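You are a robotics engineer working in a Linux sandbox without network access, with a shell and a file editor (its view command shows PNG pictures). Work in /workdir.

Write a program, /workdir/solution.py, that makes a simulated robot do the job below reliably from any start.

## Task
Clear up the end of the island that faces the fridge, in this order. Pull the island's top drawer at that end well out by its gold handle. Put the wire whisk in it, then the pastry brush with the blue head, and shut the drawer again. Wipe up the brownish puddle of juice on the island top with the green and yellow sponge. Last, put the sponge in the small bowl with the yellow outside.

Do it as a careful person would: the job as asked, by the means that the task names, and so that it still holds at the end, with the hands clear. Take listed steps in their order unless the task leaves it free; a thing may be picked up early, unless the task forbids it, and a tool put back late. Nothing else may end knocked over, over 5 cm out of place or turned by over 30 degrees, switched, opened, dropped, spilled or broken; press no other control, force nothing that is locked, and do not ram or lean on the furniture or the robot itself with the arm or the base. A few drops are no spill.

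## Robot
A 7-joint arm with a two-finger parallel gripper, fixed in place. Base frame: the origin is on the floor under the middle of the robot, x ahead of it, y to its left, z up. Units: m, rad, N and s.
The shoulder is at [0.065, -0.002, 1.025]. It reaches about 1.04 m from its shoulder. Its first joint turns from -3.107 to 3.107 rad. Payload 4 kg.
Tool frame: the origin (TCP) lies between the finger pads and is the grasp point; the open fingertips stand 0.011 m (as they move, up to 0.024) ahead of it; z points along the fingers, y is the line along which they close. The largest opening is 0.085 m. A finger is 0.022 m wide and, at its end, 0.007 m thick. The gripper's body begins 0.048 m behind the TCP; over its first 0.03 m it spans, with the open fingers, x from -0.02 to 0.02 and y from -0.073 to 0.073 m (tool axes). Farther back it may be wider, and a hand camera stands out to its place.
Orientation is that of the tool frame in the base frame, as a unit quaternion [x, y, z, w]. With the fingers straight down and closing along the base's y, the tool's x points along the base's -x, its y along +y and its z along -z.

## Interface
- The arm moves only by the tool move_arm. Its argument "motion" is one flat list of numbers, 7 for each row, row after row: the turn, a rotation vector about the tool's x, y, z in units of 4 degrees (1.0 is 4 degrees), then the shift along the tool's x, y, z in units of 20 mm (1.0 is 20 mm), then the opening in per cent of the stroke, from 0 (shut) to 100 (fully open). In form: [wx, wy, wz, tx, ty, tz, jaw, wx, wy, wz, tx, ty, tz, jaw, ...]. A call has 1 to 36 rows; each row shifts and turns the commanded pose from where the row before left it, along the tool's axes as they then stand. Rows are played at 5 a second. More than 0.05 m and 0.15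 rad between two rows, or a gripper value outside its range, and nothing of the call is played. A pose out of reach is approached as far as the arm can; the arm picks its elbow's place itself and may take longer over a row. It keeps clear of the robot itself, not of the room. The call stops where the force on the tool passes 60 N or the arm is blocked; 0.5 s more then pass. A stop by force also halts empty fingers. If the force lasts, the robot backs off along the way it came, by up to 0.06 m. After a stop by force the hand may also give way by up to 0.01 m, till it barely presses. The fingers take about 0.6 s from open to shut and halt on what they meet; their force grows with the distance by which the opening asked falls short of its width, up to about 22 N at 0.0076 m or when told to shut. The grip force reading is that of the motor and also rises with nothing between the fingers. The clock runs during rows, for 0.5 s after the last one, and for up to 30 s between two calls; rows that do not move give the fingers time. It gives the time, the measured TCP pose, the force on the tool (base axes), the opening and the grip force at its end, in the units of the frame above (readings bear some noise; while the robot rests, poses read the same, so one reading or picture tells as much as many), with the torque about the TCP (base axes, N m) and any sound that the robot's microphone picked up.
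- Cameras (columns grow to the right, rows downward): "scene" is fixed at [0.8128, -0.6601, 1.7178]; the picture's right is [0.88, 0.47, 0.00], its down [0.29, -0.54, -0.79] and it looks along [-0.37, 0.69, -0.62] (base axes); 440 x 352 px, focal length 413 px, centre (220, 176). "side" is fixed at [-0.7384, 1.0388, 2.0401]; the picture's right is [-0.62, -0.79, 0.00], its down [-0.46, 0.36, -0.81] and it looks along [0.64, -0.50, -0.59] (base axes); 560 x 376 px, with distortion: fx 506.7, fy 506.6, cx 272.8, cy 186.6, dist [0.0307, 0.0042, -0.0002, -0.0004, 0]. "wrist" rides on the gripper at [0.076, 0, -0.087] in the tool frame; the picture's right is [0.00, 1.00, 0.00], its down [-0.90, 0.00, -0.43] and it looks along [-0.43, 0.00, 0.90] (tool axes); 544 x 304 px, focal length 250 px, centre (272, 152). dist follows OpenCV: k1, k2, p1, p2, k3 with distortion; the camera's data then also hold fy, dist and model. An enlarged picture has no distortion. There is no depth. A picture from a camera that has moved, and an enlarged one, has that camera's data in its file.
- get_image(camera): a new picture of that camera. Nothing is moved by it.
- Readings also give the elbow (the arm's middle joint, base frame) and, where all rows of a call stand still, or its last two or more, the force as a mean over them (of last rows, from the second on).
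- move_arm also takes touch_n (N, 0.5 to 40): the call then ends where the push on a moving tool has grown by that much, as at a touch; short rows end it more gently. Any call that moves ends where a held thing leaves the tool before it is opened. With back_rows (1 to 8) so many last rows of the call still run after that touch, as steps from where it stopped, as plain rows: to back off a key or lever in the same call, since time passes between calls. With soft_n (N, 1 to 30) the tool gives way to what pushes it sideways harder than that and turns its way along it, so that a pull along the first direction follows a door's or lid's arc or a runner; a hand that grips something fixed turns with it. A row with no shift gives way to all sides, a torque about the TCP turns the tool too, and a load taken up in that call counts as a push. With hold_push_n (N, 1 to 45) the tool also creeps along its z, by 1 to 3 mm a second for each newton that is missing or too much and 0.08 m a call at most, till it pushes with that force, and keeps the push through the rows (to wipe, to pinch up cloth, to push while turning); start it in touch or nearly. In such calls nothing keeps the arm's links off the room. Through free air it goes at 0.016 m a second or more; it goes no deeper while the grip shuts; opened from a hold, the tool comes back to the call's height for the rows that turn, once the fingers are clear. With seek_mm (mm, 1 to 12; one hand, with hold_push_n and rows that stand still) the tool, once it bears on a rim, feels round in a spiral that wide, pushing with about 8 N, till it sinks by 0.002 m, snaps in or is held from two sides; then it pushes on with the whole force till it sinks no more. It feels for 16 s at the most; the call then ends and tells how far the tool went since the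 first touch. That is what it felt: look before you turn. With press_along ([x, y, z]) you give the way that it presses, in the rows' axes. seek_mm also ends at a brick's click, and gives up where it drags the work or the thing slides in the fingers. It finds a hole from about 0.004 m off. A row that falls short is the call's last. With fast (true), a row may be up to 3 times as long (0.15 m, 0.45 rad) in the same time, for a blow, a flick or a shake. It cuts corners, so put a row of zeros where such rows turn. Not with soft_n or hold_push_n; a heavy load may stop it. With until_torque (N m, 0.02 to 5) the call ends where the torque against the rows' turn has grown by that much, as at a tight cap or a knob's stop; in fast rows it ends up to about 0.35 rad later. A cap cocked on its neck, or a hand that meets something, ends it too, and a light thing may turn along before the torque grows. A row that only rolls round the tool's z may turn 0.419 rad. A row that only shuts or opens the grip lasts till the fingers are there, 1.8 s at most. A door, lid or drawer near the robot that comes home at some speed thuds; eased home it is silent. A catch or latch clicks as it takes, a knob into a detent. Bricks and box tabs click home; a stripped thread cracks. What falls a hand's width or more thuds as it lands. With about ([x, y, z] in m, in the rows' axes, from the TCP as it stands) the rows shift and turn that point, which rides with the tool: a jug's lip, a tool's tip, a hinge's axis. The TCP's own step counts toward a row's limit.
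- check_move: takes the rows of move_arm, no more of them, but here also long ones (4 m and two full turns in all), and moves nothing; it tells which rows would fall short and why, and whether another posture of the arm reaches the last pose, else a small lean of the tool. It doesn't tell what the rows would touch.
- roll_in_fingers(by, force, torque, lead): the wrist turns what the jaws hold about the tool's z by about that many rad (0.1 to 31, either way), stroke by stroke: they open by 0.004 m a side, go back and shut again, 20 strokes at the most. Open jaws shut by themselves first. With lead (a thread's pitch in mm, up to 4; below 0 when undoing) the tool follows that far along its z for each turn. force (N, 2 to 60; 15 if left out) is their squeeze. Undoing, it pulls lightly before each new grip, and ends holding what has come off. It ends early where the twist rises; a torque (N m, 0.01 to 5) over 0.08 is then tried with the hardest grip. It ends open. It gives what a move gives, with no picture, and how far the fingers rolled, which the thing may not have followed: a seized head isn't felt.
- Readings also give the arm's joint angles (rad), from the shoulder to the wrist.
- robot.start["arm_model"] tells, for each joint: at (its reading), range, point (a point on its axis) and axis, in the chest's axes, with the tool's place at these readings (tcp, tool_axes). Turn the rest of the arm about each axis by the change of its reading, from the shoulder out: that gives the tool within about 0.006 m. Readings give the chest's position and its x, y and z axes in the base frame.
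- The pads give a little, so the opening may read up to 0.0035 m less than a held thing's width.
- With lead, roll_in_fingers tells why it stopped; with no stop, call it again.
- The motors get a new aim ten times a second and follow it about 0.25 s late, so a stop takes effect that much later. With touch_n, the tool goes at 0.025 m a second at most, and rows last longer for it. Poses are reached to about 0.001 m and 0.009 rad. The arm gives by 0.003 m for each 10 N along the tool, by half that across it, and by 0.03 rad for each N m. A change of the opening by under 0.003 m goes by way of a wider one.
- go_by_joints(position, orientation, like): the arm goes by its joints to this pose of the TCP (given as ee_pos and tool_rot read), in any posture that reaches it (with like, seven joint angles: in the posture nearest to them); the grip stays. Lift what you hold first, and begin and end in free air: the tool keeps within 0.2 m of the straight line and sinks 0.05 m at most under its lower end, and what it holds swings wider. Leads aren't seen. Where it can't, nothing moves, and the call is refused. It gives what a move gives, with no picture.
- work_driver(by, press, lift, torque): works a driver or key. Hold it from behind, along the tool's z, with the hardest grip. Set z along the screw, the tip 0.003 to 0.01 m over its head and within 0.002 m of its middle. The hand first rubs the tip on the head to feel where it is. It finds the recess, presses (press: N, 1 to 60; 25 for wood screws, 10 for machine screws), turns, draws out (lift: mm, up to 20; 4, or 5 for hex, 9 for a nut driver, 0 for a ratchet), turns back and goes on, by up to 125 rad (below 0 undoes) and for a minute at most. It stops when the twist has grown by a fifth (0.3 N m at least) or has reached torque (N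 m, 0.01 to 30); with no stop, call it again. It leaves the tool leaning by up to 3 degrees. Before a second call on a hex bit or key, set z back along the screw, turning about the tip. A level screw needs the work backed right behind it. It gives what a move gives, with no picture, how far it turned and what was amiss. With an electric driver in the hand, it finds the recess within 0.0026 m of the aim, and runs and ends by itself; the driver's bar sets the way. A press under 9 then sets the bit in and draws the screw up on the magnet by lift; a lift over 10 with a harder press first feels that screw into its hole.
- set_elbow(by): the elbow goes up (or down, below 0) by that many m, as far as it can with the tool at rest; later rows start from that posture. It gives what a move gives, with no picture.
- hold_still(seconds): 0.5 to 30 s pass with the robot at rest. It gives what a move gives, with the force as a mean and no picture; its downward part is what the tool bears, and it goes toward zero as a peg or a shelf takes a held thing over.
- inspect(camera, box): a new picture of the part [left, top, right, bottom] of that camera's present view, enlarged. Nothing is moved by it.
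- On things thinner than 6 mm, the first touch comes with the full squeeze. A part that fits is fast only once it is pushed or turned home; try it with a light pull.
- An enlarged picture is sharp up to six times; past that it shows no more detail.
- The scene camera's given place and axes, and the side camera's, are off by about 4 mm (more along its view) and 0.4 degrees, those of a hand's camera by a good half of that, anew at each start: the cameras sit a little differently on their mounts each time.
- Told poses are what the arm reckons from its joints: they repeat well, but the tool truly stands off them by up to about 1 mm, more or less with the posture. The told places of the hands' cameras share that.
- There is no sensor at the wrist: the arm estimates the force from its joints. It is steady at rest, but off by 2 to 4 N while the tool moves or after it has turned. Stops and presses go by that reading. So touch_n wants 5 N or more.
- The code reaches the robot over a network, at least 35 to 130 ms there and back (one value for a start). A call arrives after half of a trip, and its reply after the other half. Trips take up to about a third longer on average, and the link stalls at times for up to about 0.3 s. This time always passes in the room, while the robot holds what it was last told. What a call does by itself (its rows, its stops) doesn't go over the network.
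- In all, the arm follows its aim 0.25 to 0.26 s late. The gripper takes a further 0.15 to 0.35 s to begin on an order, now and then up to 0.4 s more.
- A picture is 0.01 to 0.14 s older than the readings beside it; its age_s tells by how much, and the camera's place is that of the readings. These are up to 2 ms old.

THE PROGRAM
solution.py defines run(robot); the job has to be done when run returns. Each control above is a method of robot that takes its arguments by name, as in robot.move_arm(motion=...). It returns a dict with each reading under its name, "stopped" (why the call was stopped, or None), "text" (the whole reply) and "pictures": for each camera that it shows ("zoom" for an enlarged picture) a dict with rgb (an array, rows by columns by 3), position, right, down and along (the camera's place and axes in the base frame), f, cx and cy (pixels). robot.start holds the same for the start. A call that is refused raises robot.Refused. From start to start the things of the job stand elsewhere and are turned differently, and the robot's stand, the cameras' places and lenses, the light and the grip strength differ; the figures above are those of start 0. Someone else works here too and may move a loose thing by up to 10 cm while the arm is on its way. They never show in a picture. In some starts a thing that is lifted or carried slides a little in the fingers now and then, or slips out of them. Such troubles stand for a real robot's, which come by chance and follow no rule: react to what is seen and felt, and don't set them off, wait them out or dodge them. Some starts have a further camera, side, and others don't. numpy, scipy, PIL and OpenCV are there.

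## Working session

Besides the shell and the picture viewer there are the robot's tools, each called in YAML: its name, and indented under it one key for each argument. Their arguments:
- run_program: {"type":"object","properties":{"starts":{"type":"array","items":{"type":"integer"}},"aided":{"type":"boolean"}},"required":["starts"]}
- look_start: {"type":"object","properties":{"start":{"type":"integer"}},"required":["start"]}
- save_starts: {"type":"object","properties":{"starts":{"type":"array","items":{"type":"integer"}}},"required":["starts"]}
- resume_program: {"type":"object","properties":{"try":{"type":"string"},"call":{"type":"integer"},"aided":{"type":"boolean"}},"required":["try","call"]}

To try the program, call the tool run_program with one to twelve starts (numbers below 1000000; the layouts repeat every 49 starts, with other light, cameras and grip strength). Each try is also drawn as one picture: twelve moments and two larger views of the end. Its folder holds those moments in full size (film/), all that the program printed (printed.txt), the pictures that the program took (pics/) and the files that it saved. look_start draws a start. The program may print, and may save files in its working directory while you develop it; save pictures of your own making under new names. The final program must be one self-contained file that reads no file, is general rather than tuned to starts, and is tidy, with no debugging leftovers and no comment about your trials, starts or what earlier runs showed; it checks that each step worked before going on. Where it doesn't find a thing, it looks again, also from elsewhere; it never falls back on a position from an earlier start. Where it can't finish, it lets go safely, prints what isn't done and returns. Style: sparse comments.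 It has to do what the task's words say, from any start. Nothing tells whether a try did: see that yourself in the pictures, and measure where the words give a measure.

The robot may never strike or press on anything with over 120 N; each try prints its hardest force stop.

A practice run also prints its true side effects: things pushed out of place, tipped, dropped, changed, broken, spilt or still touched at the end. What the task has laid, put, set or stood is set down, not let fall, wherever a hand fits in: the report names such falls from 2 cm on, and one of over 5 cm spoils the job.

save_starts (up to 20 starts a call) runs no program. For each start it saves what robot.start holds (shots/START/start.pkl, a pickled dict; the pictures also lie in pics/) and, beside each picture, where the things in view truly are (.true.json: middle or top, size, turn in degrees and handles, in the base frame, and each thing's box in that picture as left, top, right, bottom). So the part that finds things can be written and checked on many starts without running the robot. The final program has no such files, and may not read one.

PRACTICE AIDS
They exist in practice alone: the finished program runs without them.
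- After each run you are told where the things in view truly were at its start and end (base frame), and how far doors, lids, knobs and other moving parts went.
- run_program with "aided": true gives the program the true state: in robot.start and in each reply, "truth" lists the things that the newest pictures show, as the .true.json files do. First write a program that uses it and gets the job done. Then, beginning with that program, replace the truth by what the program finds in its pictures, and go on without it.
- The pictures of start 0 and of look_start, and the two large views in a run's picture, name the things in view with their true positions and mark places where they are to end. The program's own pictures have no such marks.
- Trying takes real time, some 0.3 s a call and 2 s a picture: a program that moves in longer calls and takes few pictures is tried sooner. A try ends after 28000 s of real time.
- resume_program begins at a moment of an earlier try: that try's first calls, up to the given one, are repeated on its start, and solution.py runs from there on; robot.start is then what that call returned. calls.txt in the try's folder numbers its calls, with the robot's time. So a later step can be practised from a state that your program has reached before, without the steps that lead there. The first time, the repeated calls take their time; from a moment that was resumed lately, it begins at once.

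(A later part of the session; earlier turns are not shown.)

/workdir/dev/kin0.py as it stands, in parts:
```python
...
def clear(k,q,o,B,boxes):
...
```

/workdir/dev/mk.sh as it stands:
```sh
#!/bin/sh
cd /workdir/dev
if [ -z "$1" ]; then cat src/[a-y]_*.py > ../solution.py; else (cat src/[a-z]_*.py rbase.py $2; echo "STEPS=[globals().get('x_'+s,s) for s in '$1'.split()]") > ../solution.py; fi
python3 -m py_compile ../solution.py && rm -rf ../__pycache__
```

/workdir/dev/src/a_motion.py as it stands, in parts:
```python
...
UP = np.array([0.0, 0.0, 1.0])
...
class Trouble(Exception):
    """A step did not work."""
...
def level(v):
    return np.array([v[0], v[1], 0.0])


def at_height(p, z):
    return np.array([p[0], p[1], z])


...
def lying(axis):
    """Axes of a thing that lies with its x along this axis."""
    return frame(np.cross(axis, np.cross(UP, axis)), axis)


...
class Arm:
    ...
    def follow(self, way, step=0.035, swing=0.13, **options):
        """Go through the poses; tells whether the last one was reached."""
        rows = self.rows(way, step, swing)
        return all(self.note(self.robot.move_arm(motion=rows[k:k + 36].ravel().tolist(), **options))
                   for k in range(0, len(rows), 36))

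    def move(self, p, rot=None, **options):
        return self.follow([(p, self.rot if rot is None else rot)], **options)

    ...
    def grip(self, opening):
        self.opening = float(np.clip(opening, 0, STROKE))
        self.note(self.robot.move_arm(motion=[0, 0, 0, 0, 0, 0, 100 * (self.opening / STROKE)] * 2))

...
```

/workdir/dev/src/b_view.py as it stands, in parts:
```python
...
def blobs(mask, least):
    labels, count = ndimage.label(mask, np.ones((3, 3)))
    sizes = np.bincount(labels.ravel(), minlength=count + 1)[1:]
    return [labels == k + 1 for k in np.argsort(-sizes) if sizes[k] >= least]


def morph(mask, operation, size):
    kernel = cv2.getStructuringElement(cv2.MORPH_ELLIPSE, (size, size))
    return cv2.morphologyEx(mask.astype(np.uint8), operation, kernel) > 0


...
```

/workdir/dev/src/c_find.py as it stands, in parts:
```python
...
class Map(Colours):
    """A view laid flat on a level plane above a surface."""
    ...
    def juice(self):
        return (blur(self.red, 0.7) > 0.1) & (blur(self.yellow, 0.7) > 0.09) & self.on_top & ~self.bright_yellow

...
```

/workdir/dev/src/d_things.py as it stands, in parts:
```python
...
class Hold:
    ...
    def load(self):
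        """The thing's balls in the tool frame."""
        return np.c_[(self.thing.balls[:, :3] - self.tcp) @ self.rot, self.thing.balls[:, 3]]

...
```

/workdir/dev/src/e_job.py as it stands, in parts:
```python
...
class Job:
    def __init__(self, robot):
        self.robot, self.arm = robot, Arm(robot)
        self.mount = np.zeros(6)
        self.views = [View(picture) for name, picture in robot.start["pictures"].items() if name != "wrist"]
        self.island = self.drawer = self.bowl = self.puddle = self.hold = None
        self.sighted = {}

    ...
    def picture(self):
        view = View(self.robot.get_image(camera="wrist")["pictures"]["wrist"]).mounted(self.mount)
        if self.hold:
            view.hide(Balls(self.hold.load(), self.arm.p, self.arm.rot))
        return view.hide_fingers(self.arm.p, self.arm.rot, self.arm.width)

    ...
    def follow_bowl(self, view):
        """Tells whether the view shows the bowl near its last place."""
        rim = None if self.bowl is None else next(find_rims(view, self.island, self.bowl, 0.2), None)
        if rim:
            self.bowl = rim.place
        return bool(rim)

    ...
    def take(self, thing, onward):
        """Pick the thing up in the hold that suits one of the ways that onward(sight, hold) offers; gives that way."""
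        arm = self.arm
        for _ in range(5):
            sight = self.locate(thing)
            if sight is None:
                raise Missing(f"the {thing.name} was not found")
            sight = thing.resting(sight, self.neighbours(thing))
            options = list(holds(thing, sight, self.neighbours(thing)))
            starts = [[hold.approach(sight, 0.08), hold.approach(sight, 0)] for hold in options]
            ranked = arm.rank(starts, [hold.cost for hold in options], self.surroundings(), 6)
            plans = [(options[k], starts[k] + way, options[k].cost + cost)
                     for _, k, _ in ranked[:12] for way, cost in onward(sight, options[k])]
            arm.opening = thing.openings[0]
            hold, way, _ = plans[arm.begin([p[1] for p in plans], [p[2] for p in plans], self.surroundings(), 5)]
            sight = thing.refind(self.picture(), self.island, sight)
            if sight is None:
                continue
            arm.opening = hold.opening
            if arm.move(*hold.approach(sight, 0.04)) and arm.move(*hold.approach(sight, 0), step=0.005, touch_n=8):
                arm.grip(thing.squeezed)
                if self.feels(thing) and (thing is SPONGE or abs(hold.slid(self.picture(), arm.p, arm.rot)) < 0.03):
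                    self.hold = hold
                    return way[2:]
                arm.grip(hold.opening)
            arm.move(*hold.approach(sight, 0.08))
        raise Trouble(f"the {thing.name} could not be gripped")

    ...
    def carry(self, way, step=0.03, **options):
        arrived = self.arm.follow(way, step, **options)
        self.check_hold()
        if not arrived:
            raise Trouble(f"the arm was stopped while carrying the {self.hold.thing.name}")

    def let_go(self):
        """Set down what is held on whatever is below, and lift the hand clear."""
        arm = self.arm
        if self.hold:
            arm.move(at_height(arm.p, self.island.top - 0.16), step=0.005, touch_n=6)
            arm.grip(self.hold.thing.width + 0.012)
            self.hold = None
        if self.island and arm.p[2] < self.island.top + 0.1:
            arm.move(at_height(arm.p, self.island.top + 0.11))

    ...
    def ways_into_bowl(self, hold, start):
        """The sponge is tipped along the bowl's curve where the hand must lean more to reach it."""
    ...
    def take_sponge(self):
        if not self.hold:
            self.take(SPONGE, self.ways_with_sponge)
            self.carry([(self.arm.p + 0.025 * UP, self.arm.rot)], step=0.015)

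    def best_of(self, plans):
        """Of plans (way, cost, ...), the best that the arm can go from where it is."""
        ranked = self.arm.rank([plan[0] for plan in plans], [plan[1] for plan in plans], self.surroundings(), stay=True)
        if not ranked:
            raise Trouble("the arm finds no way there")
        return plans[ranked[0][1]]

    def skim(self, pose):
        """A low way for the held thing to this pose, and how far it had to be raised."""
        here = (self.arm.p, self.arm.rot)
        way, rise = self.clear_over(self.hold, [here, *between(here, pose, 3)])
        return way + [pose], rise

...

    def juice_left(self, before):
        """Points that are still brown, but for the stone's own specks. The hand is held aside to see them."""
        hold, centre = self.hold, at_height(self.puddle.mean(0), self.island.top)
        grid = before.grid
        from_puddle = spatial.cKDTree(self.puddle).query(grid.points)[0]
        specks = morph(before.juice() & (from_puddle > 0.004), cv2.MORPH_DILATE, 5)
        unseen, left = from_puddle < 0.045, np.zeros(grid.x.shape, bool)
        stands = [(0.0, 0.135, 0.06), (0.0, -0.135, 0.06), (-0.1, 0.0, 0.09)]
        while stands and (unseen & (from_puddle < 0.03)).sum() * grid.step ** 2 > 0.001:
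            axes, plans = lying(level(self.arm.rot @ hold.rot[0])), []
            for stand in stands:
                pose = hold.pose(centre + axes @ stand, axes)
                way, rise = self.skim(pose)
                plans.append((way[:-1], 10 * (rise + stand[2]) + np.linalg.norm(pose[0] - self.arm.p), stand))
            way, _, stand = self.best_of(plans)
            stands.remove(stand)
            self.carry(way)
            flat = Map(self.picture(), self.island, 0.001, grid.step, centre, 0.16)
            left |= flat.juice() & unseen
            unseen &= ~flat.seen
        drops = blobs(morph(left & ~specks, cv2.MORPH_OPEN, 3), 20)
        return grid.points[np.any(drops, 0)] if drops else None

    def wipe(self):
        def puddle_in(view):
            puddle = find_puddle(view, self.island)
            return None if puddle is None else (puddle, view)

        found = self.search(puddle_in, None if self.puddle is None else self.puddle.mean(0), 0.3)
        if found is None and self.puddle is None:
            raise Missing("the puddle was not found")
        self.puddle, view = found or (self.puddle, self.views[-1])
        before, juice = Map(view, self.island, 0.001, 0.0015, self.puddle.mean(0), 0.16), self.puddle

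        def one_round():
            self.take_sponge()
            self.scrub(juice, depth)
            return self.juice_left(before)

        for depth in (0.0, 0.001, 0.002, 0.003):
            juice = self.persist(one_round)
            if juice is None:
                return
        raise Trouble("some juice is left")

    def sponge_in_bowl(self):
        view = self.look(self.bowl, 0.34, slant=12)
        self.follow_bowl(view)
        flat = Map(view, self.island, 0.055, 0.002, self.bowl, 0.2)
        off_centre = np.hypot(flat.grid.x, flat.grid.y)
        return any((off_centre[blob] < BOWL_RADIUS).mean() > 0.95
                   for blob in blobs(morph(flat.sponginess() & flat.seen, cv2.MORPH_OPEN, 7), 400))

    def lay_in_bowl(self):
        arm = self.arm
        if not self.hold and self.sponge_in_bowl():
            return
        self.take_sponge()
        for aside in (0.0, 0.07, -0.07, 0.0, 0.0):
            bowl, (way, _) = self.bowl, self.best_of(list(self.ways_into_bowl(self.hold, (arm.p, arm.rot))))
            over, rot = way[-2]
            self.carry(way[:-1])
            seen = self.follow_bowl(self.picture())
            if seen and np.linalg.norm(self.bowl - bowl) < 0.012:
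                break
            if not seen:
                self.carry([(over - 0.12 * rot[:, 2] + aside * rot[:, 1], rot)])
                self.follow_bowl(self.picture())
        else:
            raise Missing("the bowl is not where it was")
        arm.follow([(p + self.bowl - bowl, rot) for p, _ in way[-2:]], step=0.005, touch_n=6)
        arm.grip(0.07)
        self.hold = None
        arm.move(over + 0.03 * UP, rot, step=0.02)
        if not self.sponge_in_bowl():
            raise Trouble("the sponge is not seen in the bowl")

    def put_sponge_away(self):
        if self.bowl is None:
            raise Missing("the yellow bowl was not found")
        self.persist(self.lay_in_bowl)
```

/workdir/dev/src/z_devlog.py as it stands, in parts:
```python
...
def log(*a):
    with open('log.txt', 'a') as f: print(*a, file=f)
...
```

View /workdir/dev/v.png

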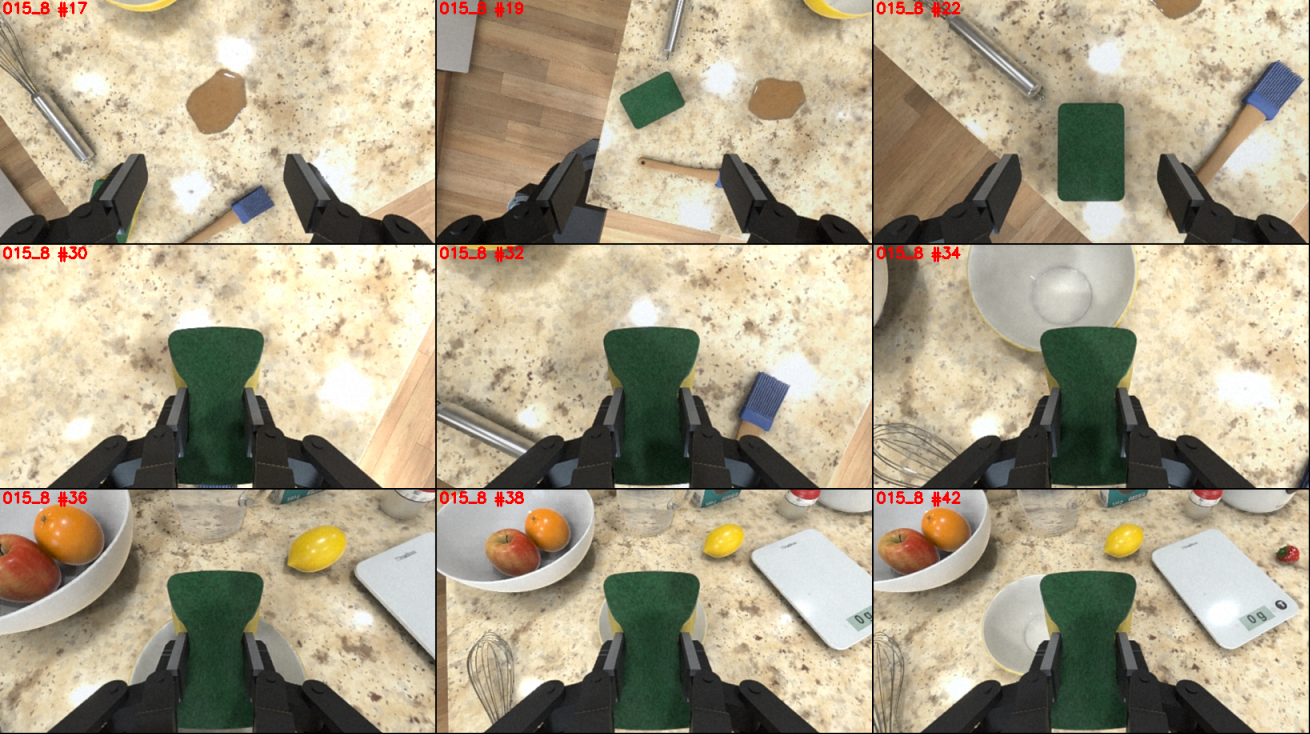

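```bash
cd /workdir/runs/015_start5; ls -la --time-style=full-iso . | head; sed 's/stopped in row.*asked/TOUCH/; s/; the commanded.*//; s/mean force.*//; s/ F \[[^]]*\]//' log.txt | sed -n '/== wipe/,$p' | cut -c1-200 | head -75
```

```text
total 1768
drwxr-xr-x  4 agent agent    4096 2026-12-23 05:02:58.282673629 +0000 .
drwxr-xr-x 42 agent agent    4096 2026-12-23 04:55:51.482673629 +0000 ..
-rw-r--r--  1 agent agent    2711 1970-01-01 00:00:00.000000000 +0000 calls.txt
drwxr-xr-x  2 agent agent    4096 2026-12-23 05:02:57.842673629 +0000 film
-rw-r--r--  1 agent agent 1592021 1970-01-01 00:00:00.000000000 +0000 film.png
-rw-r--r--  1 agent agent   23622 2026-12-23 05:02:45.154673629 +0000 log.txt
-rw-r--r--  1 agent agent   78738 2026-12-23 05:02:45.158673629 +0000 meta.pkl
drwxr-xr-x  2 agent agent    4096 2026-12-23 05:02:29.523219459 +0000 pics
-rw-r--r--  1 agent agent     128 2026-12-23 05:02:45.154673629 +0000 printed.txt
== wipe
   > rank (25, 0.04) 0.1s
#16 45.4 move 4  [0.3626, 0.6226, 1.1041] w 0.0847 0.1 q [ 1.1   0.73 -0.06  0.67  0.05  1.4  -0.01]  
#17 get_image {'camera': 'wrist'}
   > rank (28, 0.33) 0.1s
#18 47.0 move 4  [0.2974, 0.5797, 1.1183] w 0.0847 0.0 q [ 1.11  0.57 -0.1   0.88  0.01  1.4  -0.04]  
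#19 48.9 go_b 0  [0.2978, 0.5792, 1.1183] w 0.0847 0.1 q [ 0.94  0.62 -0.5   0.87  0.27  1.42 -0.16] dq 0.04 
#20 50.3 move 4  [0.224, 0.5354, 1.1635] w 0.0847 0.1 q [ 0.95  0.4  -0.55  1.1   0.26  1.35 -0.16]  
#21 52.2 go_b 0  [0.2242, 0.5362, 1.1622] w 0.0847 0.1 q [ 0.76  0.5  -0.99  1.09  0.53  1.43 -0.33] dq 0.03 
#22 get_image {'camera': 'wrist'}
   > follow_bowl (False, array([0.3169, 0.8571, 0.9101])) 0.1s
   > locate (array([0.2355, 0.5763, 0.9101]), array([0.8951, 0.4459, 0.    ]), 0.98) 2.1s
   > resting (np.float64(0.91), np.float64(0.0)) 0.0s
   > rank (39, 0.25) 0.2s
   > rank (36, 1.14) 0.6s
#23 58.6 move 8  [0.2303, 0.5735, 1.021] w 0.0847 0.1 q [ 1.15  0.6  -0.6   1.34  0.83  1.2  -1.44]  
#24 get_image {'camera': 'wrist'}
   > refind (array([0.2354, 0.5765, 0.9101]), array([0.8907, 0.4547, 0.    ]), 0.83) 0.1s
#25 60.0 move 2  [0.2298, 0.5745, 0.9808] w 0.0847 0.0 q [ 1.17  0.63 -0.56  1.41  0.87  1.12 -1.52]  
#26 62.4 move 9 {'touch_n': 8} [0.231, 0.574, 0.9399] w 0.0847 0.1 q [ 1.18  0.67 -0.53  1.48  0.92  1.02 -1.58]  
#27 64.2 move 2  [0.23, 0.5739, 0.9438] w 0.0333 10.7 q [ 1.18  0.66 -0.53  1.49  0.92  1.02 -1.59]  
   MOVED 28 sponge [0.238 0.577 0.943] by [ 1.  0. 17.] in tool [-3.  0. 24.] None
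#28 65.6 move 2  [0.2303, 0.5735, 0.9653] w 0.034 8.6 q [ 1.17  0.64 -0.54  1.45  0.89  1.07 -1.54]  
   > rank (6, -0.32) 0.1s
   MOVED 29 sponge [0.394 0.605 0.937] by [156.  28.  -6.] in tool [-4.  0. 24.] None
#29 68.2 move 8  [0.3875, 0.601, 0.96] w 0.034 8.3 q [ 0.9   0.77 -0.59  1.24  0.87  0.99 -1.09]  
   MOVED 30 sponge [0.429 0.629 0.943] by [35. 24.  6.] in tool [-4.  0. 23.] None
#30 74.3 move 28  [0.4223, 0.6248, 0.9651] w 0.0333 8.8 q [ 0.88  0.84 -0.6   1.08  0.87  1.03 -0.99]  
   > rank (2, 0.81) 0.0s
   MOVED 31 sponge [0.458 0.55  0.978] by [ 29. -79.  35.] in tool [-4.  0. 24.] None
#31 76.7 move 7  [0.4515, 0.5463, 1.0011] w 0.0333 8.3 q [ 0.69  0.7  -0.68  1.25  0.82  1.   -0.91]  
#32 get_image {'camera': 'wrist'}
   > rank (1, 1.21) 0.0s
   MOVED 33 sponge [0.299 0.605 1.007] by [-159.   54.   29.] in tool [-4.  0. 23.] None
#33 78.8 move 7  [0.2924, 0.601, 1.0295] w 0.0333 8.5 q [ 1.02  0.65 -0.65  1.23  0.84  1.15 -1.18]  
#34 get_image {'camera': 'wrist'}
   > rank (0, []) 0.1s
   MOVED 35 sponge [0.3   0.606 0.927] by [  1.   0. -80.] in tool [-3.  1. 22.] None
#35 83.5 move 36 {'touch_n': 6} [0.2931, 0.6021, 0.9472] w 0.0333 8.5 q [ 1.04  0.71 -0.57  1.39  0.92  0.96 -1.32]  TOUCH
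   MOVED 36 sponge [0.298 0.605 0.926] by [-2. -1. -1.] in tool [-5.  0. 20.] None
#36 85.1 move 2  [0.2932, 0.602, 0.9462] w 0.0724 0.1 q [ 1.04  0.71 -0.57  1.39  0.92  0.96 -1.33]  
#37 86.3 move 3  [0.293, 0.6015, 1.0196] w 0.0724 0.0 q [ 1.03  0.65 -0.61  1.26  0.83  1.11 -1.19]  
   > rank (30, 0.3) 0.2s
#38 88.8 move 8  [0.2231, 0.5359, 1.1636] w 0.0853 0.1 q [ 0.76  0.5  -0.98  1.08  0.52  1.43 -0.32]  
#39 get_image {'camera': 'wrist'}
   > follow_bowl (False, array([0.3169, 0.8571, 0.9101])) 0.1s
   > rank (30, 0.14) 0.1s
#40 91.9 move 4  [0.2809, 0.5652, 1.1623] w 0.0853 0.1 q [ 0.82  0.61 -0.9   0.88  0.58  1.5  -0.29]  
#41 94.4 go_b 0  [0.2813, 0.5656, 1.1623] w 0.0853 0.1 q [ 1.09  0.5  -0.23  0.9   0.14  1.42 -0.07] dq 0.01 
#42 get_image {'camera': 'wrist'}
   > follow_bowl (False, array([0.3169, 0.8571, 0.9101])) 0.1s
   > locate (array([0.2972, 0.6054, 0.9101]), array([0.8262, 0.5634, 0.    ]), 0.98) 3.6s
   > resting (np.float64(0.91), np.float64(0.0)) 0.0s
   > rank (30, 0.36) 0.1s
   > rank (33, 1.18) 0.4s
#43 100.2 move 7  [0.2924, 0.6021, 1.0204] w 0.0853 0.1 q [ 1.42  0.57  0.11  1.27  0.32  0.95 -0.88]  
#44 101.7 go_b 0  [0.2924, 0.6022, 1.0202] w 0.0853 0.0 q [ 1.27  0.59 -0.16  1.25  0.51  1.01 -0.99] dq 0.01 
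#45 get_image {'camera': 'wrist'}
   > refind (array([0.2972, 0.6054, 0.9101]), array([0.8283, 0.5603, 0.    ]), 0.83) 0.1s
#46 102.9 move 2  [0.2927, 0.6023, 0.9807] w 0.0853 0.0 q [ 1.28  0.61 -0.13  1.34  0.54  0.89 -1.05]  
#47 105.2 move 9 {'touch_n': 8} [0.293, 0.6027, 0.9404] w 0.0853 0.0 q [ 1.3   0.65 -0.1   1.4   0.56  0.8  -1.12]  
   MOVED 48 sponge [0.299 0.607 0.926] by [1. 2. 0.] in tool [-2.  1. 20.] None
#48 107.8 move 2  [0.2922, 0.6036, 0.9447] w 0.034 9.8 q [ 1.3   0.65 -0.1   1.4   0.56  0.81 -1.12]  
   MOVED 49 sponge [0.299 0.607 0.943] by [ 0.  0. 17.] in tool [-3. -0. 24.] None
#49 108.8 move 2  [0.2926, 0.6022, 0.9654] w 0.0337 8.1 q [ 1.29  0.63 -0.12  1.36  0.55  0.87 -1.08]  
   > rank (6, -0.43) 0.1s
   MOVED 50 sponge [0.394 0.606 0.937] by [95. -1. -6.] in tool [-4.  0. 25.] None
#50 111.3 move 8  [0.387, 0.6015, 0.9605] w 0.0337 7.9 q [ 1.12  0.7  -0.14  1.25  0.5   0.84 -0.89]  
   MOVED 51 sponge [0.429 0.629 0.943] by [35. 23.  6.] in tool [-4.  0. 24.] None
#51 117.5 move 28  [0.4228, 0.6247, 0.9659] w 0.0337 8.3 q [ 1.06  0.78 -0.18  1.08  0.48  0.92 -0.79]  
   > rank (2, 0.73) 0.1s
   MOVED 52 sponge [0.457 0.551 0.977] by [ 28. -78.  34.] in tool [-4.  0. 25.] None
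#52 119.6 move 7  [0.4501, 0.5463, 1.0008] w 0.0337 7.8 q [ 0.92  0.61 -0.22  1.28  0.45  0.86 -0.7 ]  
#53 get_image {'camera': 'wrist'}
   > rank (1, 1.3) 0.1s
```

View /workdir/start0/pics/000_scene.png

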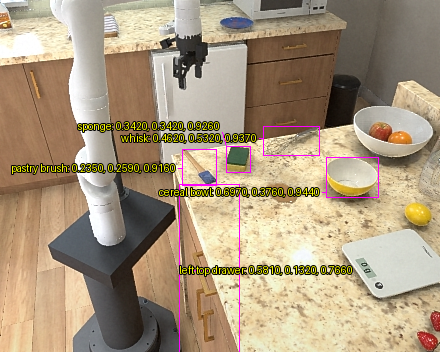

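View /workdir/start0/pics/000_side.png

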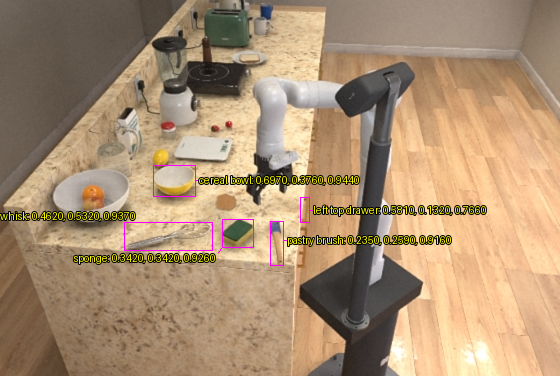

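```bash
cd /workdir; ls runs | tr '\n' ' '; ls shots/0 shots/0/pics; python3 - <<'E'
import json,glob
for f in sorted(glob.glob('/workdir/shots/0/pics/*true.json')):
    d=json.load(open(f)); d=d if isinstance(d,list) else d.get('things',d)
    print(f,[t['name'] for t in d])
    for t in d:
        if 'drawer' in t['name']: print(t)
E
```

```text
004_start1 005_start0 006_start0 006_start9 007_start1 007_start2 007_start4 008_start34 008_start42 008_start5 009_start0 009_start10 009_start11 009_start13 009_start16 009_start2 009_start22 009_start31 009_start38 009_start41 009_start45 009_start7 010_start9 011_start9 012_start5 012_start9 013_start11 013_start12 013_start14 013_start15 013_start4 013_start7 013_start8 013_start9 014_start11 014_start4 014_start8 014_start9 015_start5 015_start8 shots/0:
pics
start.pkl

shots/0/pics:
000_scene.json
000_scene.png
000_scene.true.json
000_side.json
000_side.png
000_side.true.json
000_wrist.json
000_wrist.png
000_wrist.true.json
/workdir/shots/0/pics/000_scene.true.json ['left top drawer', 'whisk', 'pastry brush', 'sponge', 'cereal bowl']
{'name': 'left top drawer', 'centre': [0.581, 0.132, 0.766], 'handles': [[0.415, -0.034, 0.795]], 'moves': 'slides', 'axis': [-0.71, -0.71, 0.0], 'now': 0.0, 'shut_open': [0.0, 0.46], 'box': [179, 184, 239, 352]}
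/workdir/shots/0/pics/000_side.true.json ['left top drawer', 'whisk', 'pastry brush', 'sponge', 'cereal bowl']
{'name': 'left top drawer', 'centre': [0.581, 0.132, 0.766], 'handles': [[0.415, -0.034, 0.795]], 'moves': 'slides', 'axis': [-0.71, -0.71, 0.0], 'now': 0.0, 'shut_open': [0.0, 0.46], 'box': [300, 197, 309, 222]}
/workdir/shots/0/pics/000_wrist.true.json ['left top drawer', 'whisk', 'pastry brush', 'sponge', 'cereal bowl']
{'name': 'left top drawer', 'centre': [0.581, 0.132, 0.766], 'handles': [[0.415, -0.034, 0.795]], 'moves': 'slides', 'axis': [-0.71, -0.71, 0.0], 'now': 0.0, 'shut_open': [0.0, 0.46], 'box': [87, 165, 127, 210]}
```

```bash
cd /workdir/runs; for d in 005_start0 006_start0 007_start1 007_start2; do echo == $d; ls $d; tail -n 14 $d/printed.txt | cut -c1-260; [ -f $d/log.txt ] && tail -n 12 $d/log.txt | cut -c1-260; done
```

```text
== 005_start0
calls.txt
film
film.png
pics
printed.txt
solution.py
elbow: [0.16, 0.091, 1.4229]
out of reach, approached as far as the arm can: row 3 (row 3: joint 6 at its end (1 is at the shoulder); short by 0.004 m and 0.017 rad)
joints allow a turn about the tool's z of: [5.585, -0.698]
chest position: [-0.0, 0.0, 1.0247]
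chest axes: [[1.0, 0.0, 0.0], [0.0, 1.0, 0.0], [0.0, 0.0, 1.0]] ['stopped', 'text', 'time_s', 'ee_pos', 'tool_rot', 'ft_force', 'moment', 'gripper_width', 'grip_force', 'joint angles', 'elbow', 'out of reach, approached as far as the arm can', "joints allow a 
taken ['stopped', 'text', 'taken', 'truth', 'pictures']
1.00 times; it has an f, cx and cy of its own {'position': array([0.2136, 0.305 , 1.3189]), 'right': array([-0.2758,  0.9603, -0.0413]), 'down': array([0.9182, 0.2759, 0.2841]), 'along': array([ 0.2842,  0.0403, -0.9579]), 'f': 250.1, 'cx': 272.0, 'cy': 152.0,
1.00 times; it has an f, cx and cy of its own {'position': array([0.2137, 0.305 , 1.3189]), 'right': array([-0.2756,  0.9604, -0.0413]), 'down': array([0.9182, 0.2757, 0.2843]), 'along': array([ 0.2844,  0.0403, -0.9578]), 'f': 250.1, 'cx': 272.0, 'cy': 152.0,
1.00 times; it has an f, cx and cy of its own {'position': array([ 0.8128, -0.6601,  1.7178]), 'right': array([0.8802, 0.4746, 0.    ]), 'down': array([ 0.2925, -0.5424, -0.7876]), 'along': array([-0.3738,  0.6932, -0.6162]), 'f': 412.7, 'cx': 220.0, 'cy': 176
{'stopped': None, 'text': 'would fall short: row 2, 3, 4, 5, 6, 7 (row 2: joint 6 at its end (1 is at the shoulder); short by 0.19 m and 0.017 rad; no clear posture reaches the last pose from here)', 'would fall short': 'row 2, 3, 4, 5, 6, 7 (row 2: joint 6 at
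would fall short: row 3, 4 (row 3: the arm would meet the robot's body; short by 0.042 m and 0.192 rad; no clear posture reaches the last pose from here)
go [ 0.355  -0.094   1.1299] err [-0.2097  0.2177 -0.0779] rot [ 0.106  -0.1049 -0.1613] F [-0.2 -3.4  0.1] w 0.0851 0.0 q [ 0.478 -1.063 -0.211  2.421 -0.18   1.075  1.852] t 5.0 None
go [ 0.355  -0.094   0.8799] err [-0.2096  0.218   0.1725] rot [ 0.1109 -0.1043 -0.1619] F [-0.6 -3.7 -0.1] w 0.0851 0.1 q [ 0.478 -1.059 -0.211  2.419 -0.18   1.077  1.854] t 5.9 None
go [ 0.39   -0.059   0.8304] err [-0.2227  0.1982  0.1893] rot [ 0.1068 -0.1066 -0.1641] F [-1.5 -3.  -0.6] w 0.0428 0.0 q [ 0.445 -0.974 -0.264  2.532 -0.227  0.871  1.883] t 7.6 None
== 006_start0
calls.txt
film
film.png
pics
printed.txt
solution.py
{'name': 'left top drawer', 'centre': [0.559, 0.11, 0.766], 'handles': [[0.393, -0.056, 0.795]], 'moves': 'slides', 'axis': [-0.71, -0.71, 0.0], 'now': 0.0312, 'shut_open': [0.0, 0.46]}
time_s: 17.2
ee_pos: [0.3837, -0.0672, 0.8035]
tool_rot: [0.815, -0.246, 0.055, -0.521]
ft_force: [-1.6, 0.4, 1.0]
moment: [0.21, -0.41, 0.07]
gripper_width: 0.014
grip_force: 21.7
joint angles: [-0.663, 1.04, 0.443, 2.049, -1.114, 1.485, 1.475]
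elbow: [0.3431, -0.2292, 1.236]
joints allow a turn about the tool's z of: [4.712, -3.84]
chest position: [-0.0001, 0.0, 1.0247]
chest axes: [[1.0, 0.0, 0.0001], [0.0, 1.0, 0.0], [-0.0001, 0.0, 1.0]]
stopped in row 5: the force on the tool changed by as much as was asked; the commanded pose now lies on the row's line, as far along as the tool got
== 007_start1
calls.txt
film
film.png
log.txt
pics
printed.txt
solution.py
None
plan 1.1626667914992628 [-0.375   0.8463 -0.1936  2.1244 -1.1746  0.9667  1.3148] (np.float64(0.4001816598716905), np.float64(0.010951830200945565))
goj [ 0.9503  0.3801 -0.0805  1.6841 -0.3895  1.3429  1.4436] dq [-0.0273 -0.0001 -0.0385 -0.0001  0.0125 -0.0059 -0.0126] dp [-0.0003 -0.0006 -0.0002] 2.9 None
goj [ 0.2877  0.6132 -0.1371  1.9042 -0.7821  1.1548  1.3792] dq [ 0.0263 -0.0952 -0.0689 -0.0052  0.0371 -0.0168 -0.0252] dp [-0.0171  0.0174  0.0315] 5.4 the force on the tool passed its limit at 65 N (the readings are from after the stop); the commanded pos
goj [-0.375   0.8463 -0.1936  2.1244 -1.1746  0.9667  1.3148] dq [ 0.569  -0.3153 -0.0404 -0.1784  0.3316  0.1403  0.0362] dp [-0.1216  0.1518  0.1035] 6.8 the force on the tool passed its limit at 65 N (the readings are from after the stop); the commanded pos
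go [0.418  0.2267 0.82  ] err [-0.1308  0.1289  0.1176] rot [-0.0512 -0.5215 -0.9242] F [-2.1 -4.1  7.4] w 0.0399 0.0 q [ 0.239  0.515 -0.258  1.997 -0.901  0.986  1.356] t 8.0 stopped in row 2: the force on the tool passed its limit at 63 N (the readings are 
go [0.418  0.2674 0.7965] err [-0.1303  0.0887  0.1412] rot [-0.0377 -0.5167 -0.9034] F [-2.3  0.4  7.6] w 0.0396 0.0 q [ 0.227  0.527 -0.262  1.998 -0.913  0.995  1.36 ] t 9.2 stopped in row 1: the force on the tool changed by as much as was asked; the comman
go [0.2877 0.3561 0.9377] err [ 0.0001  0.     -0.0025] rot [ 0.0005 -0.0085 -0.0113] F [1.4 1.3 0.5] w 0.0 23.8 q [ 0.23   0.532 -0.262  1.993 -0.904  0.995  1.365] t 11.2 None
go [0.2877 0.3061 0.9377] err [ 0.001   0.0002 -0.0021] rot [ 0.0005 -0.0085 -0.0113] F [-0.8  0.6 -0.4] w 0.0 23.4 q [ 0.124  0.503 -0.234  2.049 -0.855  1.054  1.443] t 13.8 None
== 007_start2
calls.txt
film
film.png
log.txt
pics
printed.txt
solution.py
stopped in row 5: the force on the tool changed by as much as was asked; the commanded pose now lies on the row's line, as far along as the tool got
plan 1.124915019422511 [ 0.1714  0.8824  0.3717  2.0011 -1.4397  1.3596  1.2921] (np.float64(0.5296144224851425), np.float64(0.010951829702572292))
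goj [ 0.8032  0.5007  0.1834  1.7491 -0.7199  1.4433  1.4971] dq [ 0.0028  0.0023  0.0106  0.0019 -0.0061  0.0037  0.0069] dp [ 0.0007 -0.0001 -0.0003] 3.2 None
goj [ 0.1714  0.8824  0.3717  2.0011 -1.4397  1.3596  1.2921] dq [-0.0124 -0.0014 -0.0177 -0.0031  0.0087 -0.0126 -0.0071] dp [ 0.0001 -0.0003 -0.0004] 6.2 None
go [0.468  0.2767 0.82  ] err [-0.0001  0.0002 -0.0004] rot [ 0.0045 -0.0003 -0.0045] F [ 2.6 -1.3  1.1] w 0.0384 0.0 q [ 0.239  0.941  0.316  1.995 -1.55   1.302  1.323] t 7.7 None
go [0.468  0.3174 0.7965] err [ 0.0002 -0.0038  0.0009] rot [ 0.0072 -0.0003 -0.0045] F [-0.6 -7.   3.2] w 0.0389 0.9 q [ 0.295  0.995  0.267  1.976 -1.646  1.253  1.344] t 10.2 None
go [0.468  0.3174 0.7965] err [-0.0005 -0.0002 -0.0003] rot [ 0.     -0.0017  0.001 ] F [-0.8 -1.1  0.7] w 0.0139 44.8 q [ 0.304  0.993  0.265  1.972 -1.648  1.246  1.333] t 12.3 None
go [0.468  0.2674 0.7965] err [-0.0008  0.0015 -0.0002] rot [ 0.009  -0.0017  0.001 ] F [-2.1  1.3  0.2] w 0.0137 44.8 q [ 0.206  1.002  0.297  1.983 -1.557  1.302  1.374] t 14.9 None
go [0.468  0.2174 0.7965] err [-0.0009  0.0005 -0.0002] rot [ 0.0072 -0.0017  0.001 ] F [-1.3  1.4 -0.4] w 0.0137 44.5 q [ 0.119  1.011  0.349  1.972 -1.463  1.365  1.401] t 17.6 None
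go [0.468  0.1674 0.7965] err [-0.0007  0.0172  0.    ] rot [ 0.0179 -0.0072 -0.0005] F [-2.   1.8  0.2] w 0.0137 44.5 q [ 0.044  1.023  0.363  1.95  -1.393  1.4    1.415] t 20.4 stopped in row 5: the force on the tool changed by as much as was asked; the comm
```

```bash
cd /workdir/dev; python3 - <<'E'
s=open('src/e_job.py').read()
a=s.index('    def juice_left(self, before):'); b=s.index('    def wipe(self):')
s=s[:a]+'''    def peeks(self, place, stands):
        """Pictures of a place past the held sponge, from one of the stands after another."""
        arm, stands = self.arm, list(stands)
        axes = lying(level(arm.rot[:, 0]))
        own = lying(level(arm.rot @ self.hold.rot[0]))
        while stands:
            plans = []
            for stand in stands:
                pose = self.hold.pose(place + axes @ stand, own)
                way, rise = self.skim(pose)
                plans.append((way[:-1], 10 * (rise + stand[2]) + 3 * np.linalg.norm(pose[0] - arm.p), stand))
            try:
                way, _, stand = self.best_of(plans)
            except Trouble:
                return
            stands.remove(stand)
            self.carry(way)
            yield self.picture()

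    def juice_left(self, before):
        """Points that are still brown, but for the stone's own specks."""
        grid, centre = before.grid, at_height(self.puddle.mean(0), self.island.top)
        from_puddle = spatial.cKDTree(self.puddle).query(grid.points)[0]
        specks = morph(before.juice() & (from_puddle > 0.004), cv2.MORPH_DILATE, 5)
        unseen, left = from_puddle < 0.045, np.zeros(grid.x.shape, bool)
        for view in self.peeks(centre, [(-0.04, 0.14, 0.07), (-0.04, -0.14, 0.07), (-0.12, 0.0, 0.1)]):
            flat = Map(view, self.island, 0.001, grid.step, centre, 0.16)
            left |= flat.juice() & unseen
            unseen &= ~flat.seen
            if (unseen & (from_puddle < 0.025)).sum() * grid.step ** 2 < 0.001:
                break
        drops = blobs(morph((left & ~specks) | (unseen & (from_puddle < 0.002)), cv2.MORPH_OPEN, 3), 20)
        return grid.points[np.any(drops, 0)] if drops else None

'''+s[b:]
a=s.index('    def lay_in_bowl(self):'); b=s.index('    def put_sponge_away(self):')
s=s[:a]+'''    def lay_in_bowl(self):
        arm = self.arm
        if not self.hold and self.sponge_in_bowl():
            return
        self.take_sponge()
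        stands = [(-0.125, 0.0, 0.1), (-0.08, 0.13, 0.12), (-0.08, -0.13, 0.12), (-0.22, 0.0, 0.14)]
        if not any(self.follow_bowl(view) for view in self.peeks(self.bowl, stands)):
            raise Trouble("the bowl is not where it was")
        way, _ = self.best_of(list(self.ways_into_bowl(self.hold, (arm.p, arm.rot))))
        (over, rot), (down, _) = way[-2:]
        self.carry(way[:-1])
        self.picture()
        arm.move(down, rot, step=0.005, touch_n=6)
        self.picture()
        if arm.p[2] < down[2] + 0.02:
            arm.grip(0.07)
            self.hold = None
        arm.move(over + 0.03 * UP, rot, step=0.02)
        if self.hold or not self.sponge_in_bowl():
            raise Trouble("the sponge is not seen in the bowl")

'''+s[b:]
s=s.replace('''        """Set down what is held on whatever is below, and lift the hand clear."""
        arm = self.arm
        if self.hold:
            arm.move(at_height(arm.p, self.island.top - 0.16), step=0.005, touch_n=6)
''','''        """Set what is held back where it was taken, and lift the hand clear."""
        arm = self.arm
        if self.hold:
            p, rot = self.taken_at
            arm.follow(self.skim((at_height(p, max(arm.p[2], p[2] + 0.03)), rot))[0][:-1], step=0.03)
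            arm.move(at_height(arm.p, p[2] - 0.004), step=0.005, touch_n=6)
''')
s=s.replace('''                    self.hold = hold
                    return way[2:]''','''                    self.hold, self.taken_at = hold, (arm.p, arm.rot)
                    return way[2:]''')
s=s.replace("self.puddle = self.hold = None","self.puddle = self.hold = self.taken_at = None")
open('src/e_job.py','w').write(s)
E
./mk.sh "survey wipe bowl"
```

```text
(no output)
```

run_program:
  starts: [5,8,9,0]
  aided: true

```text
start 5: the program ran to its end; ended at 132 s after 43 calls; force stops 0; side effects: none; picture: runs/016_start5/film.png
truly, at the start (base frame, m): left top drawer middle [0.518, 0.604, 0.766], slid to 0.0 (shut 0.0, open 0.46); whisk middle [0.17, 0.82, 0.937], turned 90.0 degrees; pastry brush middle [0.319, 0.469, 0.916], turned 13.0 degrees; sponge middle [0.236, 0.576, 0.926]; cereal bowl middle [0.318, 0.855, 0.944], turned 117.0 degrees
truly, at the end (base frame, m): left top drawer middle [0.518, 0.604, 0.766], slid to 0.0 (shut 0.0, open 0.46); whisk middle [0.17, 0.82, 0.937], turned 90.0 degrees; pastry brush middle [0.256, 0.445, 0.916], turned 13.0 degrees; sponge middle [0.322, 0.87, 0.955]; cereal bowl middle [0.318, 0.855, 0.944], turned 117.0 degrees; apple middle [0.237, 1.091, 0.955], turned 0.0 degrees; serving bowl middle [0.27, 1.1, 0.96], turned 0.0 degrees; orange middle [0.303, 1.121, 0.956], turned 39.0 degrees; lemon middle [0.6, 0.97, 0.938], turned 0.0 degrees
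truly, parts that move: left top drawer slides from 0 (shut) to 460 (open) mm: 0 at the start, 0 to 0 on the way, 0 at the end
survey 15; wipe 32; bowl 43; cpu 63

start 8: the program ran to its end; ended at 129 s after 42 calls; force stops 0; side effects: none; picture: runs/016_start8/film.png
truly, at the start (base frame, m): left top drawer middle [0.568, 0.554, 0.766], slid to 0.0 (shut 0.0, open 0.46); whisk middle [0.22, 0.77, 0.937], turned 90.0 degrees; pastry brush middle [0.323, 0.444, 0.916], turned 2.0 degrees; sponge middle [0.216, 0.553, 0.926]; cereal bowl middle [0.448, 0.812, 0.944], turned -86.0 degrees
truly, at the end (base frame, m): left top drawer middle [0.568, 0.554, 0.766], slid to 0.0 (shut 0.0, open 0.46); whisk middle [0.22, 0.77, 0.937], turned 90.0 degrees; pastry brush middle [0.323, 0.444, 0.916], turned 2.0 degrees; sponge middle [0.452, 0.826, 0.955]; cereal bowl middle [0.448, 0.812, 0.944], turned -85.0 degrees; lemon middle [0.65, 0.92, 0.938], turned 0.0 degrees; apple middle [0.287, 1.041, 0.955], turned 0.0 degrees; serving bowl middle [0.32, 1.05, 0.96], turned 0.0 degrees; orange middle [0.353, 1.071, 0.956], turned 39.0 degrees; water jug middle [0.57, 1.05, 1.015], turned -60.0 degrees; kitchen scale middle [0.77, 0.77, 0.919], turned 0.0 degrees
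truly, parts that move: left top drawer slides from 0 (shut) to 460 (open) mm: 0 at the start, 0 to 0 on the way, 0 at the end; kitchen scale tare button slides from 0 (shut) to 2 (open) mm: -0 at the start, -0 to -0 on the way, -0 at the end; dial turns from 0 (shut) to 355 (open) degrees: 0 at the start, 0 to 0 on the way, 0 at the end
survey 15; wipe 31; bowl 42; cpu 61

start 9: the program ran to its end; ended at 132 s after 43 calls; force stops 0; side effects: none; picture: runs/016_start9/film.png
truly, at the start (base frame, m): left top drawer middle [0.618, 0.504, 0.766], slid to 0.0 (shut 0.0, open 0.46); whisk middle [0.27, 0.72, 0.937], turned 90.0 degrees; pastry brush middle [0.319, 0.368, 0.916], turned -20.0 degrees; sponge middle [0.307, 0.492, 0.926]; cereal bowl middle [0.502, 0.732, 0.944], turned 149.0 degrees
truly, at the end (base frame, m): left top drawer middle [0.618, 0.504, 0.766], slid to 0.0 (shut 0.0, open 0.46); whisk middle [0.27, 0.72, 0.937], turned 90.0 degrees; pastry brush middle [0.319, 0.368, 0.916], turned -20.0 degrees; sponge middle [0.506, 0.739, 0.951]; cereal bowl middle [0.502, 0.732, 0.944], turned 149.0 degrees; lemon middle [0.7, 0.87, 0.938], turned 0.0 degrees; apple middle [0.337, 0.991, 0.955], turned 0.0 degrees; serving bowl middle [0.37, 1.0, 0.96], turned 0.0 degrees; orange middle [0.403, 1.021, 0.956], turned 39.0 degrees; water jug middle [0.62, 1.0, 1.015], turned -60.0 degrees; kitchen scale middle [0.82, 0.72, 0.919], turned 0.0 degrees
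truly, parts that move: left top drawer slides from 0 (shut) to 460 (open) mm: 0 at the start, 0 to 0 on the way, 0 at the end; kitchen scale tare button slides from 0 (shut) to 2 (open) mm: -0 at the start, -0 to -0 on the way, -0 at the end
survey 16; wipe 32; bowl 43; cpu 58

start 0: the program ran to its end; ended at 258 s after 104 calls; force stops 0; side effects: none; picture: runs/016_start0/film.png
truly, at the start (base frame, m): left top drawer middle [0.581, 0.132, 0.766], slid to 0.0 (shut 0.0, open 0.46); whisk middle [0.462, 0.532, 0.937], turned -112.0 degrees; pastry brush middle [0.235, 0.259, 0.916], turned -33.0 degrees; sponge middle [0.342, 0.342, 0.926]; cereal bowl middle [0.697, 0.376, 0.944], turned 57.0 degrees
truly, at the end (base frame, m): left top drawer middle [0.581, 0.132, 0.766], slid to 0.0 (shut 0.0, open 0.46); whisk middle [0.462, 0.532, 0.937], turned -112.0 degrees; pastry brush middle [0.235, 0.259, 0.916], turned -33.0 degrees; sponge middle [0.699, 0.376, 0.95]; cereal bowl middle [0.697, 0.376, 0.944], turned 57.0 degrees; lemon middle [0.898, 0.332, 0.938], turned -45.0 degrees; water jug middle [0.933, 0.481, 1.015], turned -105.0 degrees; kitchen scale middle [0.877, 0.141, 0.919], turned -45.0 degrees; serving bowl middle [0.757, 0.658, 0.96], turned -45.0 degrees; apple middle [0.727, 0.675, 0.955], turned -45.0 degrees; orange middle [0.795, 0.65, 0.956], turned -6.0 degrees; kitchen scale tare button middle [0.855, 0.042, 0.929], slid to -0.0 (shut 0.0, open 0.002)
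truly, parts that move: left top drawer slides from 0 (shut) to 460 (open) mm: 0 at the start, 0 to 0 on the way, 0 at the end; kitchen scale tare button slides from 0 (shut) to 2 (open) mm: -0 at the start, -0 to -0 on the way, -0 at the end; dial turns from 0 (shut) to 355 (open) degrees: 0 at the start, 0 to 0 on the way, 0 at the end
survey 17; wipe 33; bowl 104; cpu 77
```

```bash
cat > /workdir/dev/lg.sh <<'E'
#!/bin/sh
# lg.sh 016_0 from-pattern [n]
d=$(echo $1 | sed 's/_/_start/')
sed 's/ q \[[^]]*\]//; s/stopped in row.*asked/TOUCH/; s/; the commanded.*//; s/mean force.*//; s/array//g; s/np.float64//g; s/{.camera.: .wrist.}//' /workdir/runs/$d/log.txt | sed -n "/$2/,\$p" | cut -c1-190 | head -${3:-60}
E
chmod +x /workdir/dev/lg.sh; /workdir/dev/lg.sh 016_0 '== bowl' 70
```

```text
== bowl
   > rank (1, 3.49) 0.1s
   MOVED 34 sponge [0.625 0.245 1.035] by [206.  79.  49.] in tool [-2.  0. 26.] None
#34 119.2 move 10  [0.63, 0.236, 1.0588] F [-1.6, -1.0, -0.5] w 0.0347 7.5  
#35 get_image 
   > follow_bowl (False, ([0.6976, 0.3744, 0.91  ])) 0.1s
   > rank (0, []) 0.1s
   MOVED 36 sponge [0.342 0.342 1.035] by [-283.   97.   -1.] in tool [-2.  0. 25.] None
#36 122.7 move 13  [0.3446, 0.3323, 1.0585] F [-1.3, 1.6, -1.9] w 0.0347 7.6  
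   MOVED 37 sponge [0.342 0.344 0.928] by [   0.    2. -107.] in tool [-1.  0. 24.] None
#37 128.2 move 24 {'touch_n': 6} [0.3448, 0.334, 0.9493] F [1.1, -3.0, 2.7] w 0.0353 7.8  TOUCH
   MOVED 38 sponge [0.342 0.341 0.926] by [ 0. -3. -2.] in tool [-4. -1. 24.] None
#38 129.6 move 2  [0.3448, 0.3339, 0.9494] F [0.4, -2.7, 1.8] w 0.072 0.0  
#39 130.9 move 3  [0.3445, 0.3329, 1.0198] F [-0.2, -1.3, -1.0] w 0.072 0.0  
   > rank (24, 0.18) 0.2s
#40 134.1 move 12  [0.6195, 0.3293, 1.1278] F [2.2, -5.7, -0.2] w 0.0851 0.1  
#41 135.2 go_b 0  [0.6196, 0.329, 1.1286] F [0.5, -4.0, 0.3] w 0.0851 0.1 dq 0.01 
#42 get_image 
   > follow_bowl (True, ([0.6962, 0.3758, 0.91  ])) 0.1s
   > sponge_in_bowl False 0.3s
   > rank (39, 0.14) 0.1s
#43 138.7 move 12  [0.3145, 0.3064, 1.1628] F [2.0, -5.4, -0.3] w 0.0851 0.0  
#44 139.9 go_b 0  [0.3139, 0.3075, 1.1629] F [1.2, -4.8, 0.5] w 0.0851 0.1 dq 0.18 
#45 get_image 
   > follow_bowl (False, ([0.6962, 0.3758, 0.91  ])) 0.1s
   > locate (([0.3417, 0.3392, 0.91  ]), ([-0.2842,  0.9588, -0.    ]), 0.99) 2.4s
   > resting ((0.91), (0.0)) 0.0s
   > rank (54, 0.18) 0.1s
   > rank (167, 0.43) 0.9s
#46 146.5 move 7  [0.3337, 0.3281, 1.0652] F [0.9, -3.4, 1.0] w 0.0851 0.1  
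#47 148.3 go_b 0  [0.3336, 0.328, 1.0655] F [0.8, -3.9, 0.0] w 0.0851 0.1 dq 0.02 
#48 150.0 move 5  [0.3435, 0.3338, 1.0204] F [1.1, -2.5, 0.2] w 0.0851 0.0  
#49 151.5 go_b 0  [0.3435, 0.3335, 1.0205] F [-0.6, -2.4, 0.7] w 0.0851 0.0 dq 0.01 
#50 get_image 
   > refind (([0.3427, 0.3395, 0.91  ]), ([-0.2904,  0.9569,  0.    ]), 0.89) 0.1s
#51 152.7 move 2  [0.3444, 0.3347, 0.9799] F [0.7, -2.0, 1.6] w 0.0851 0.1  
#52 154.9 move 8 {'touch_n': 8} [0.3437, 0.3338, 0.9407] F [-0.2, 0.2, 0.9] w 0.0851 0.0  
   MOVED 53 sponge [0.342 0.343 0.926] by [0. 2. 0.] in tool [ 0.  0. 20.] None
#53 156.5 move 2  [0.3446, 0.3341, 0.9433] F [-0.2, -1.6, 4.4] w 0.0356 9.9  
   MOVED 54 sponge [0.341 0.344 0.943] by [-1.  1. 17.] in tool [-2.  0. 25.] None
#54 157.5 move 2  [0.3438, 0.3341, 0.9661] F [-1.1, -1.3, -1.5] w 0.0344 7.3  
   > rank (1, 2.23) 0.1s
   MOVED 55 sponge [0.595 0.264 1.035] by [254. -80.  92.] in tool [-2. -0. 25.] None
#55 160.9 move 13  [0.5979, 0.2547, 1.0585] F [-1.1, 0.6, -1.2] w 0.0344 7.7  
#56 get_image 
   > follow_bowl (False, ([0.6962, 0.3758, 0.91  ])) 0.1s
   > rank (0, []) 0.1s
   MOVED 57 sponge [0.342 0.344 1.036] by [-253.   79.    1.] in tool [-3.  0. 26.] None
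#57 163.7 move 10  [0.3447, 0.3346, 1.0599] F [-0.1, -0.6, -0.2] w 0.0344 7.4  
   MOVED 58 sponge [0.343 0.345 0.927] by [   1.    1. -109.] in tool [-1.  0. 22.] None
#58 169.6 move 25 {'touch_n': 6} [0.3457, 0.3358, 0.9466] F [-1.0, -0.7, 2.1] w 0.0353 8.8  TOUCH
   MOVED 59 sponge [0.343 0.342 0.926] by [ 0. -3. -1.] in tool [-3. -0. 21.] None
#59 171.0 move 2  [0.3452, 0.335, 0.9456] F [0.8, -0.1, -1.7] w 0.072 0.1  
#60 172.4 move 3  [0.3447, 0.3351, 1.0206] F [-1.3, -0.1, -1.5] w 0.072 0.0  
   > rank (24, 0.19) 0.2s
#61 174.9 move 8  [0.4941, 0.3378, 1.0498] F [-0.8, -0.7, -1.7] w 0.0851 0.1  
#62 177.1 move 8  [0.6184, 0.3296, 1.1289] F [0.0, -3.0, -1.7] w 0.0851 0.2  
#63 178.4 go_b 0  [0.6183, 0.3302, 1.1288] F [0.5, -3.6, -0.9] w 0.0851 0.1 dq 0.01 
#64 get_image 
   > follow_bowl (True, ([0.6976, 0.3744, 0.91  ])) 0.1s
   > sponge_in_bowl False 0.3s
   > rank (38, 0.11) 0.2s
#65 181.9 move 12  [0.314, 0.3064, 1.1632] F [0.6, -3.2, -1.6] w 0.0851 0.2  
#66 183.7 go_b 0  [0.3145, 0.3064, 1.163] F [-0.4, -3.0, -1.2] w 0.0851 0.0 dq 0.14 
#67 get_image 
   > follow_bowl (False, ([0.6976, 0.3744, 0.91  ])) 0.1s
   > locate (([0.3422, 0.34  , 0.91  ]), ([-0.288 ,  0.9576, -0.    ]), 0.99) 2.4s
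   > resting ((0.91), (0.0)) 0.0s
   > rank (52, 0.21) 0.2s
   > rank (166, 0.54) 1.1s
```

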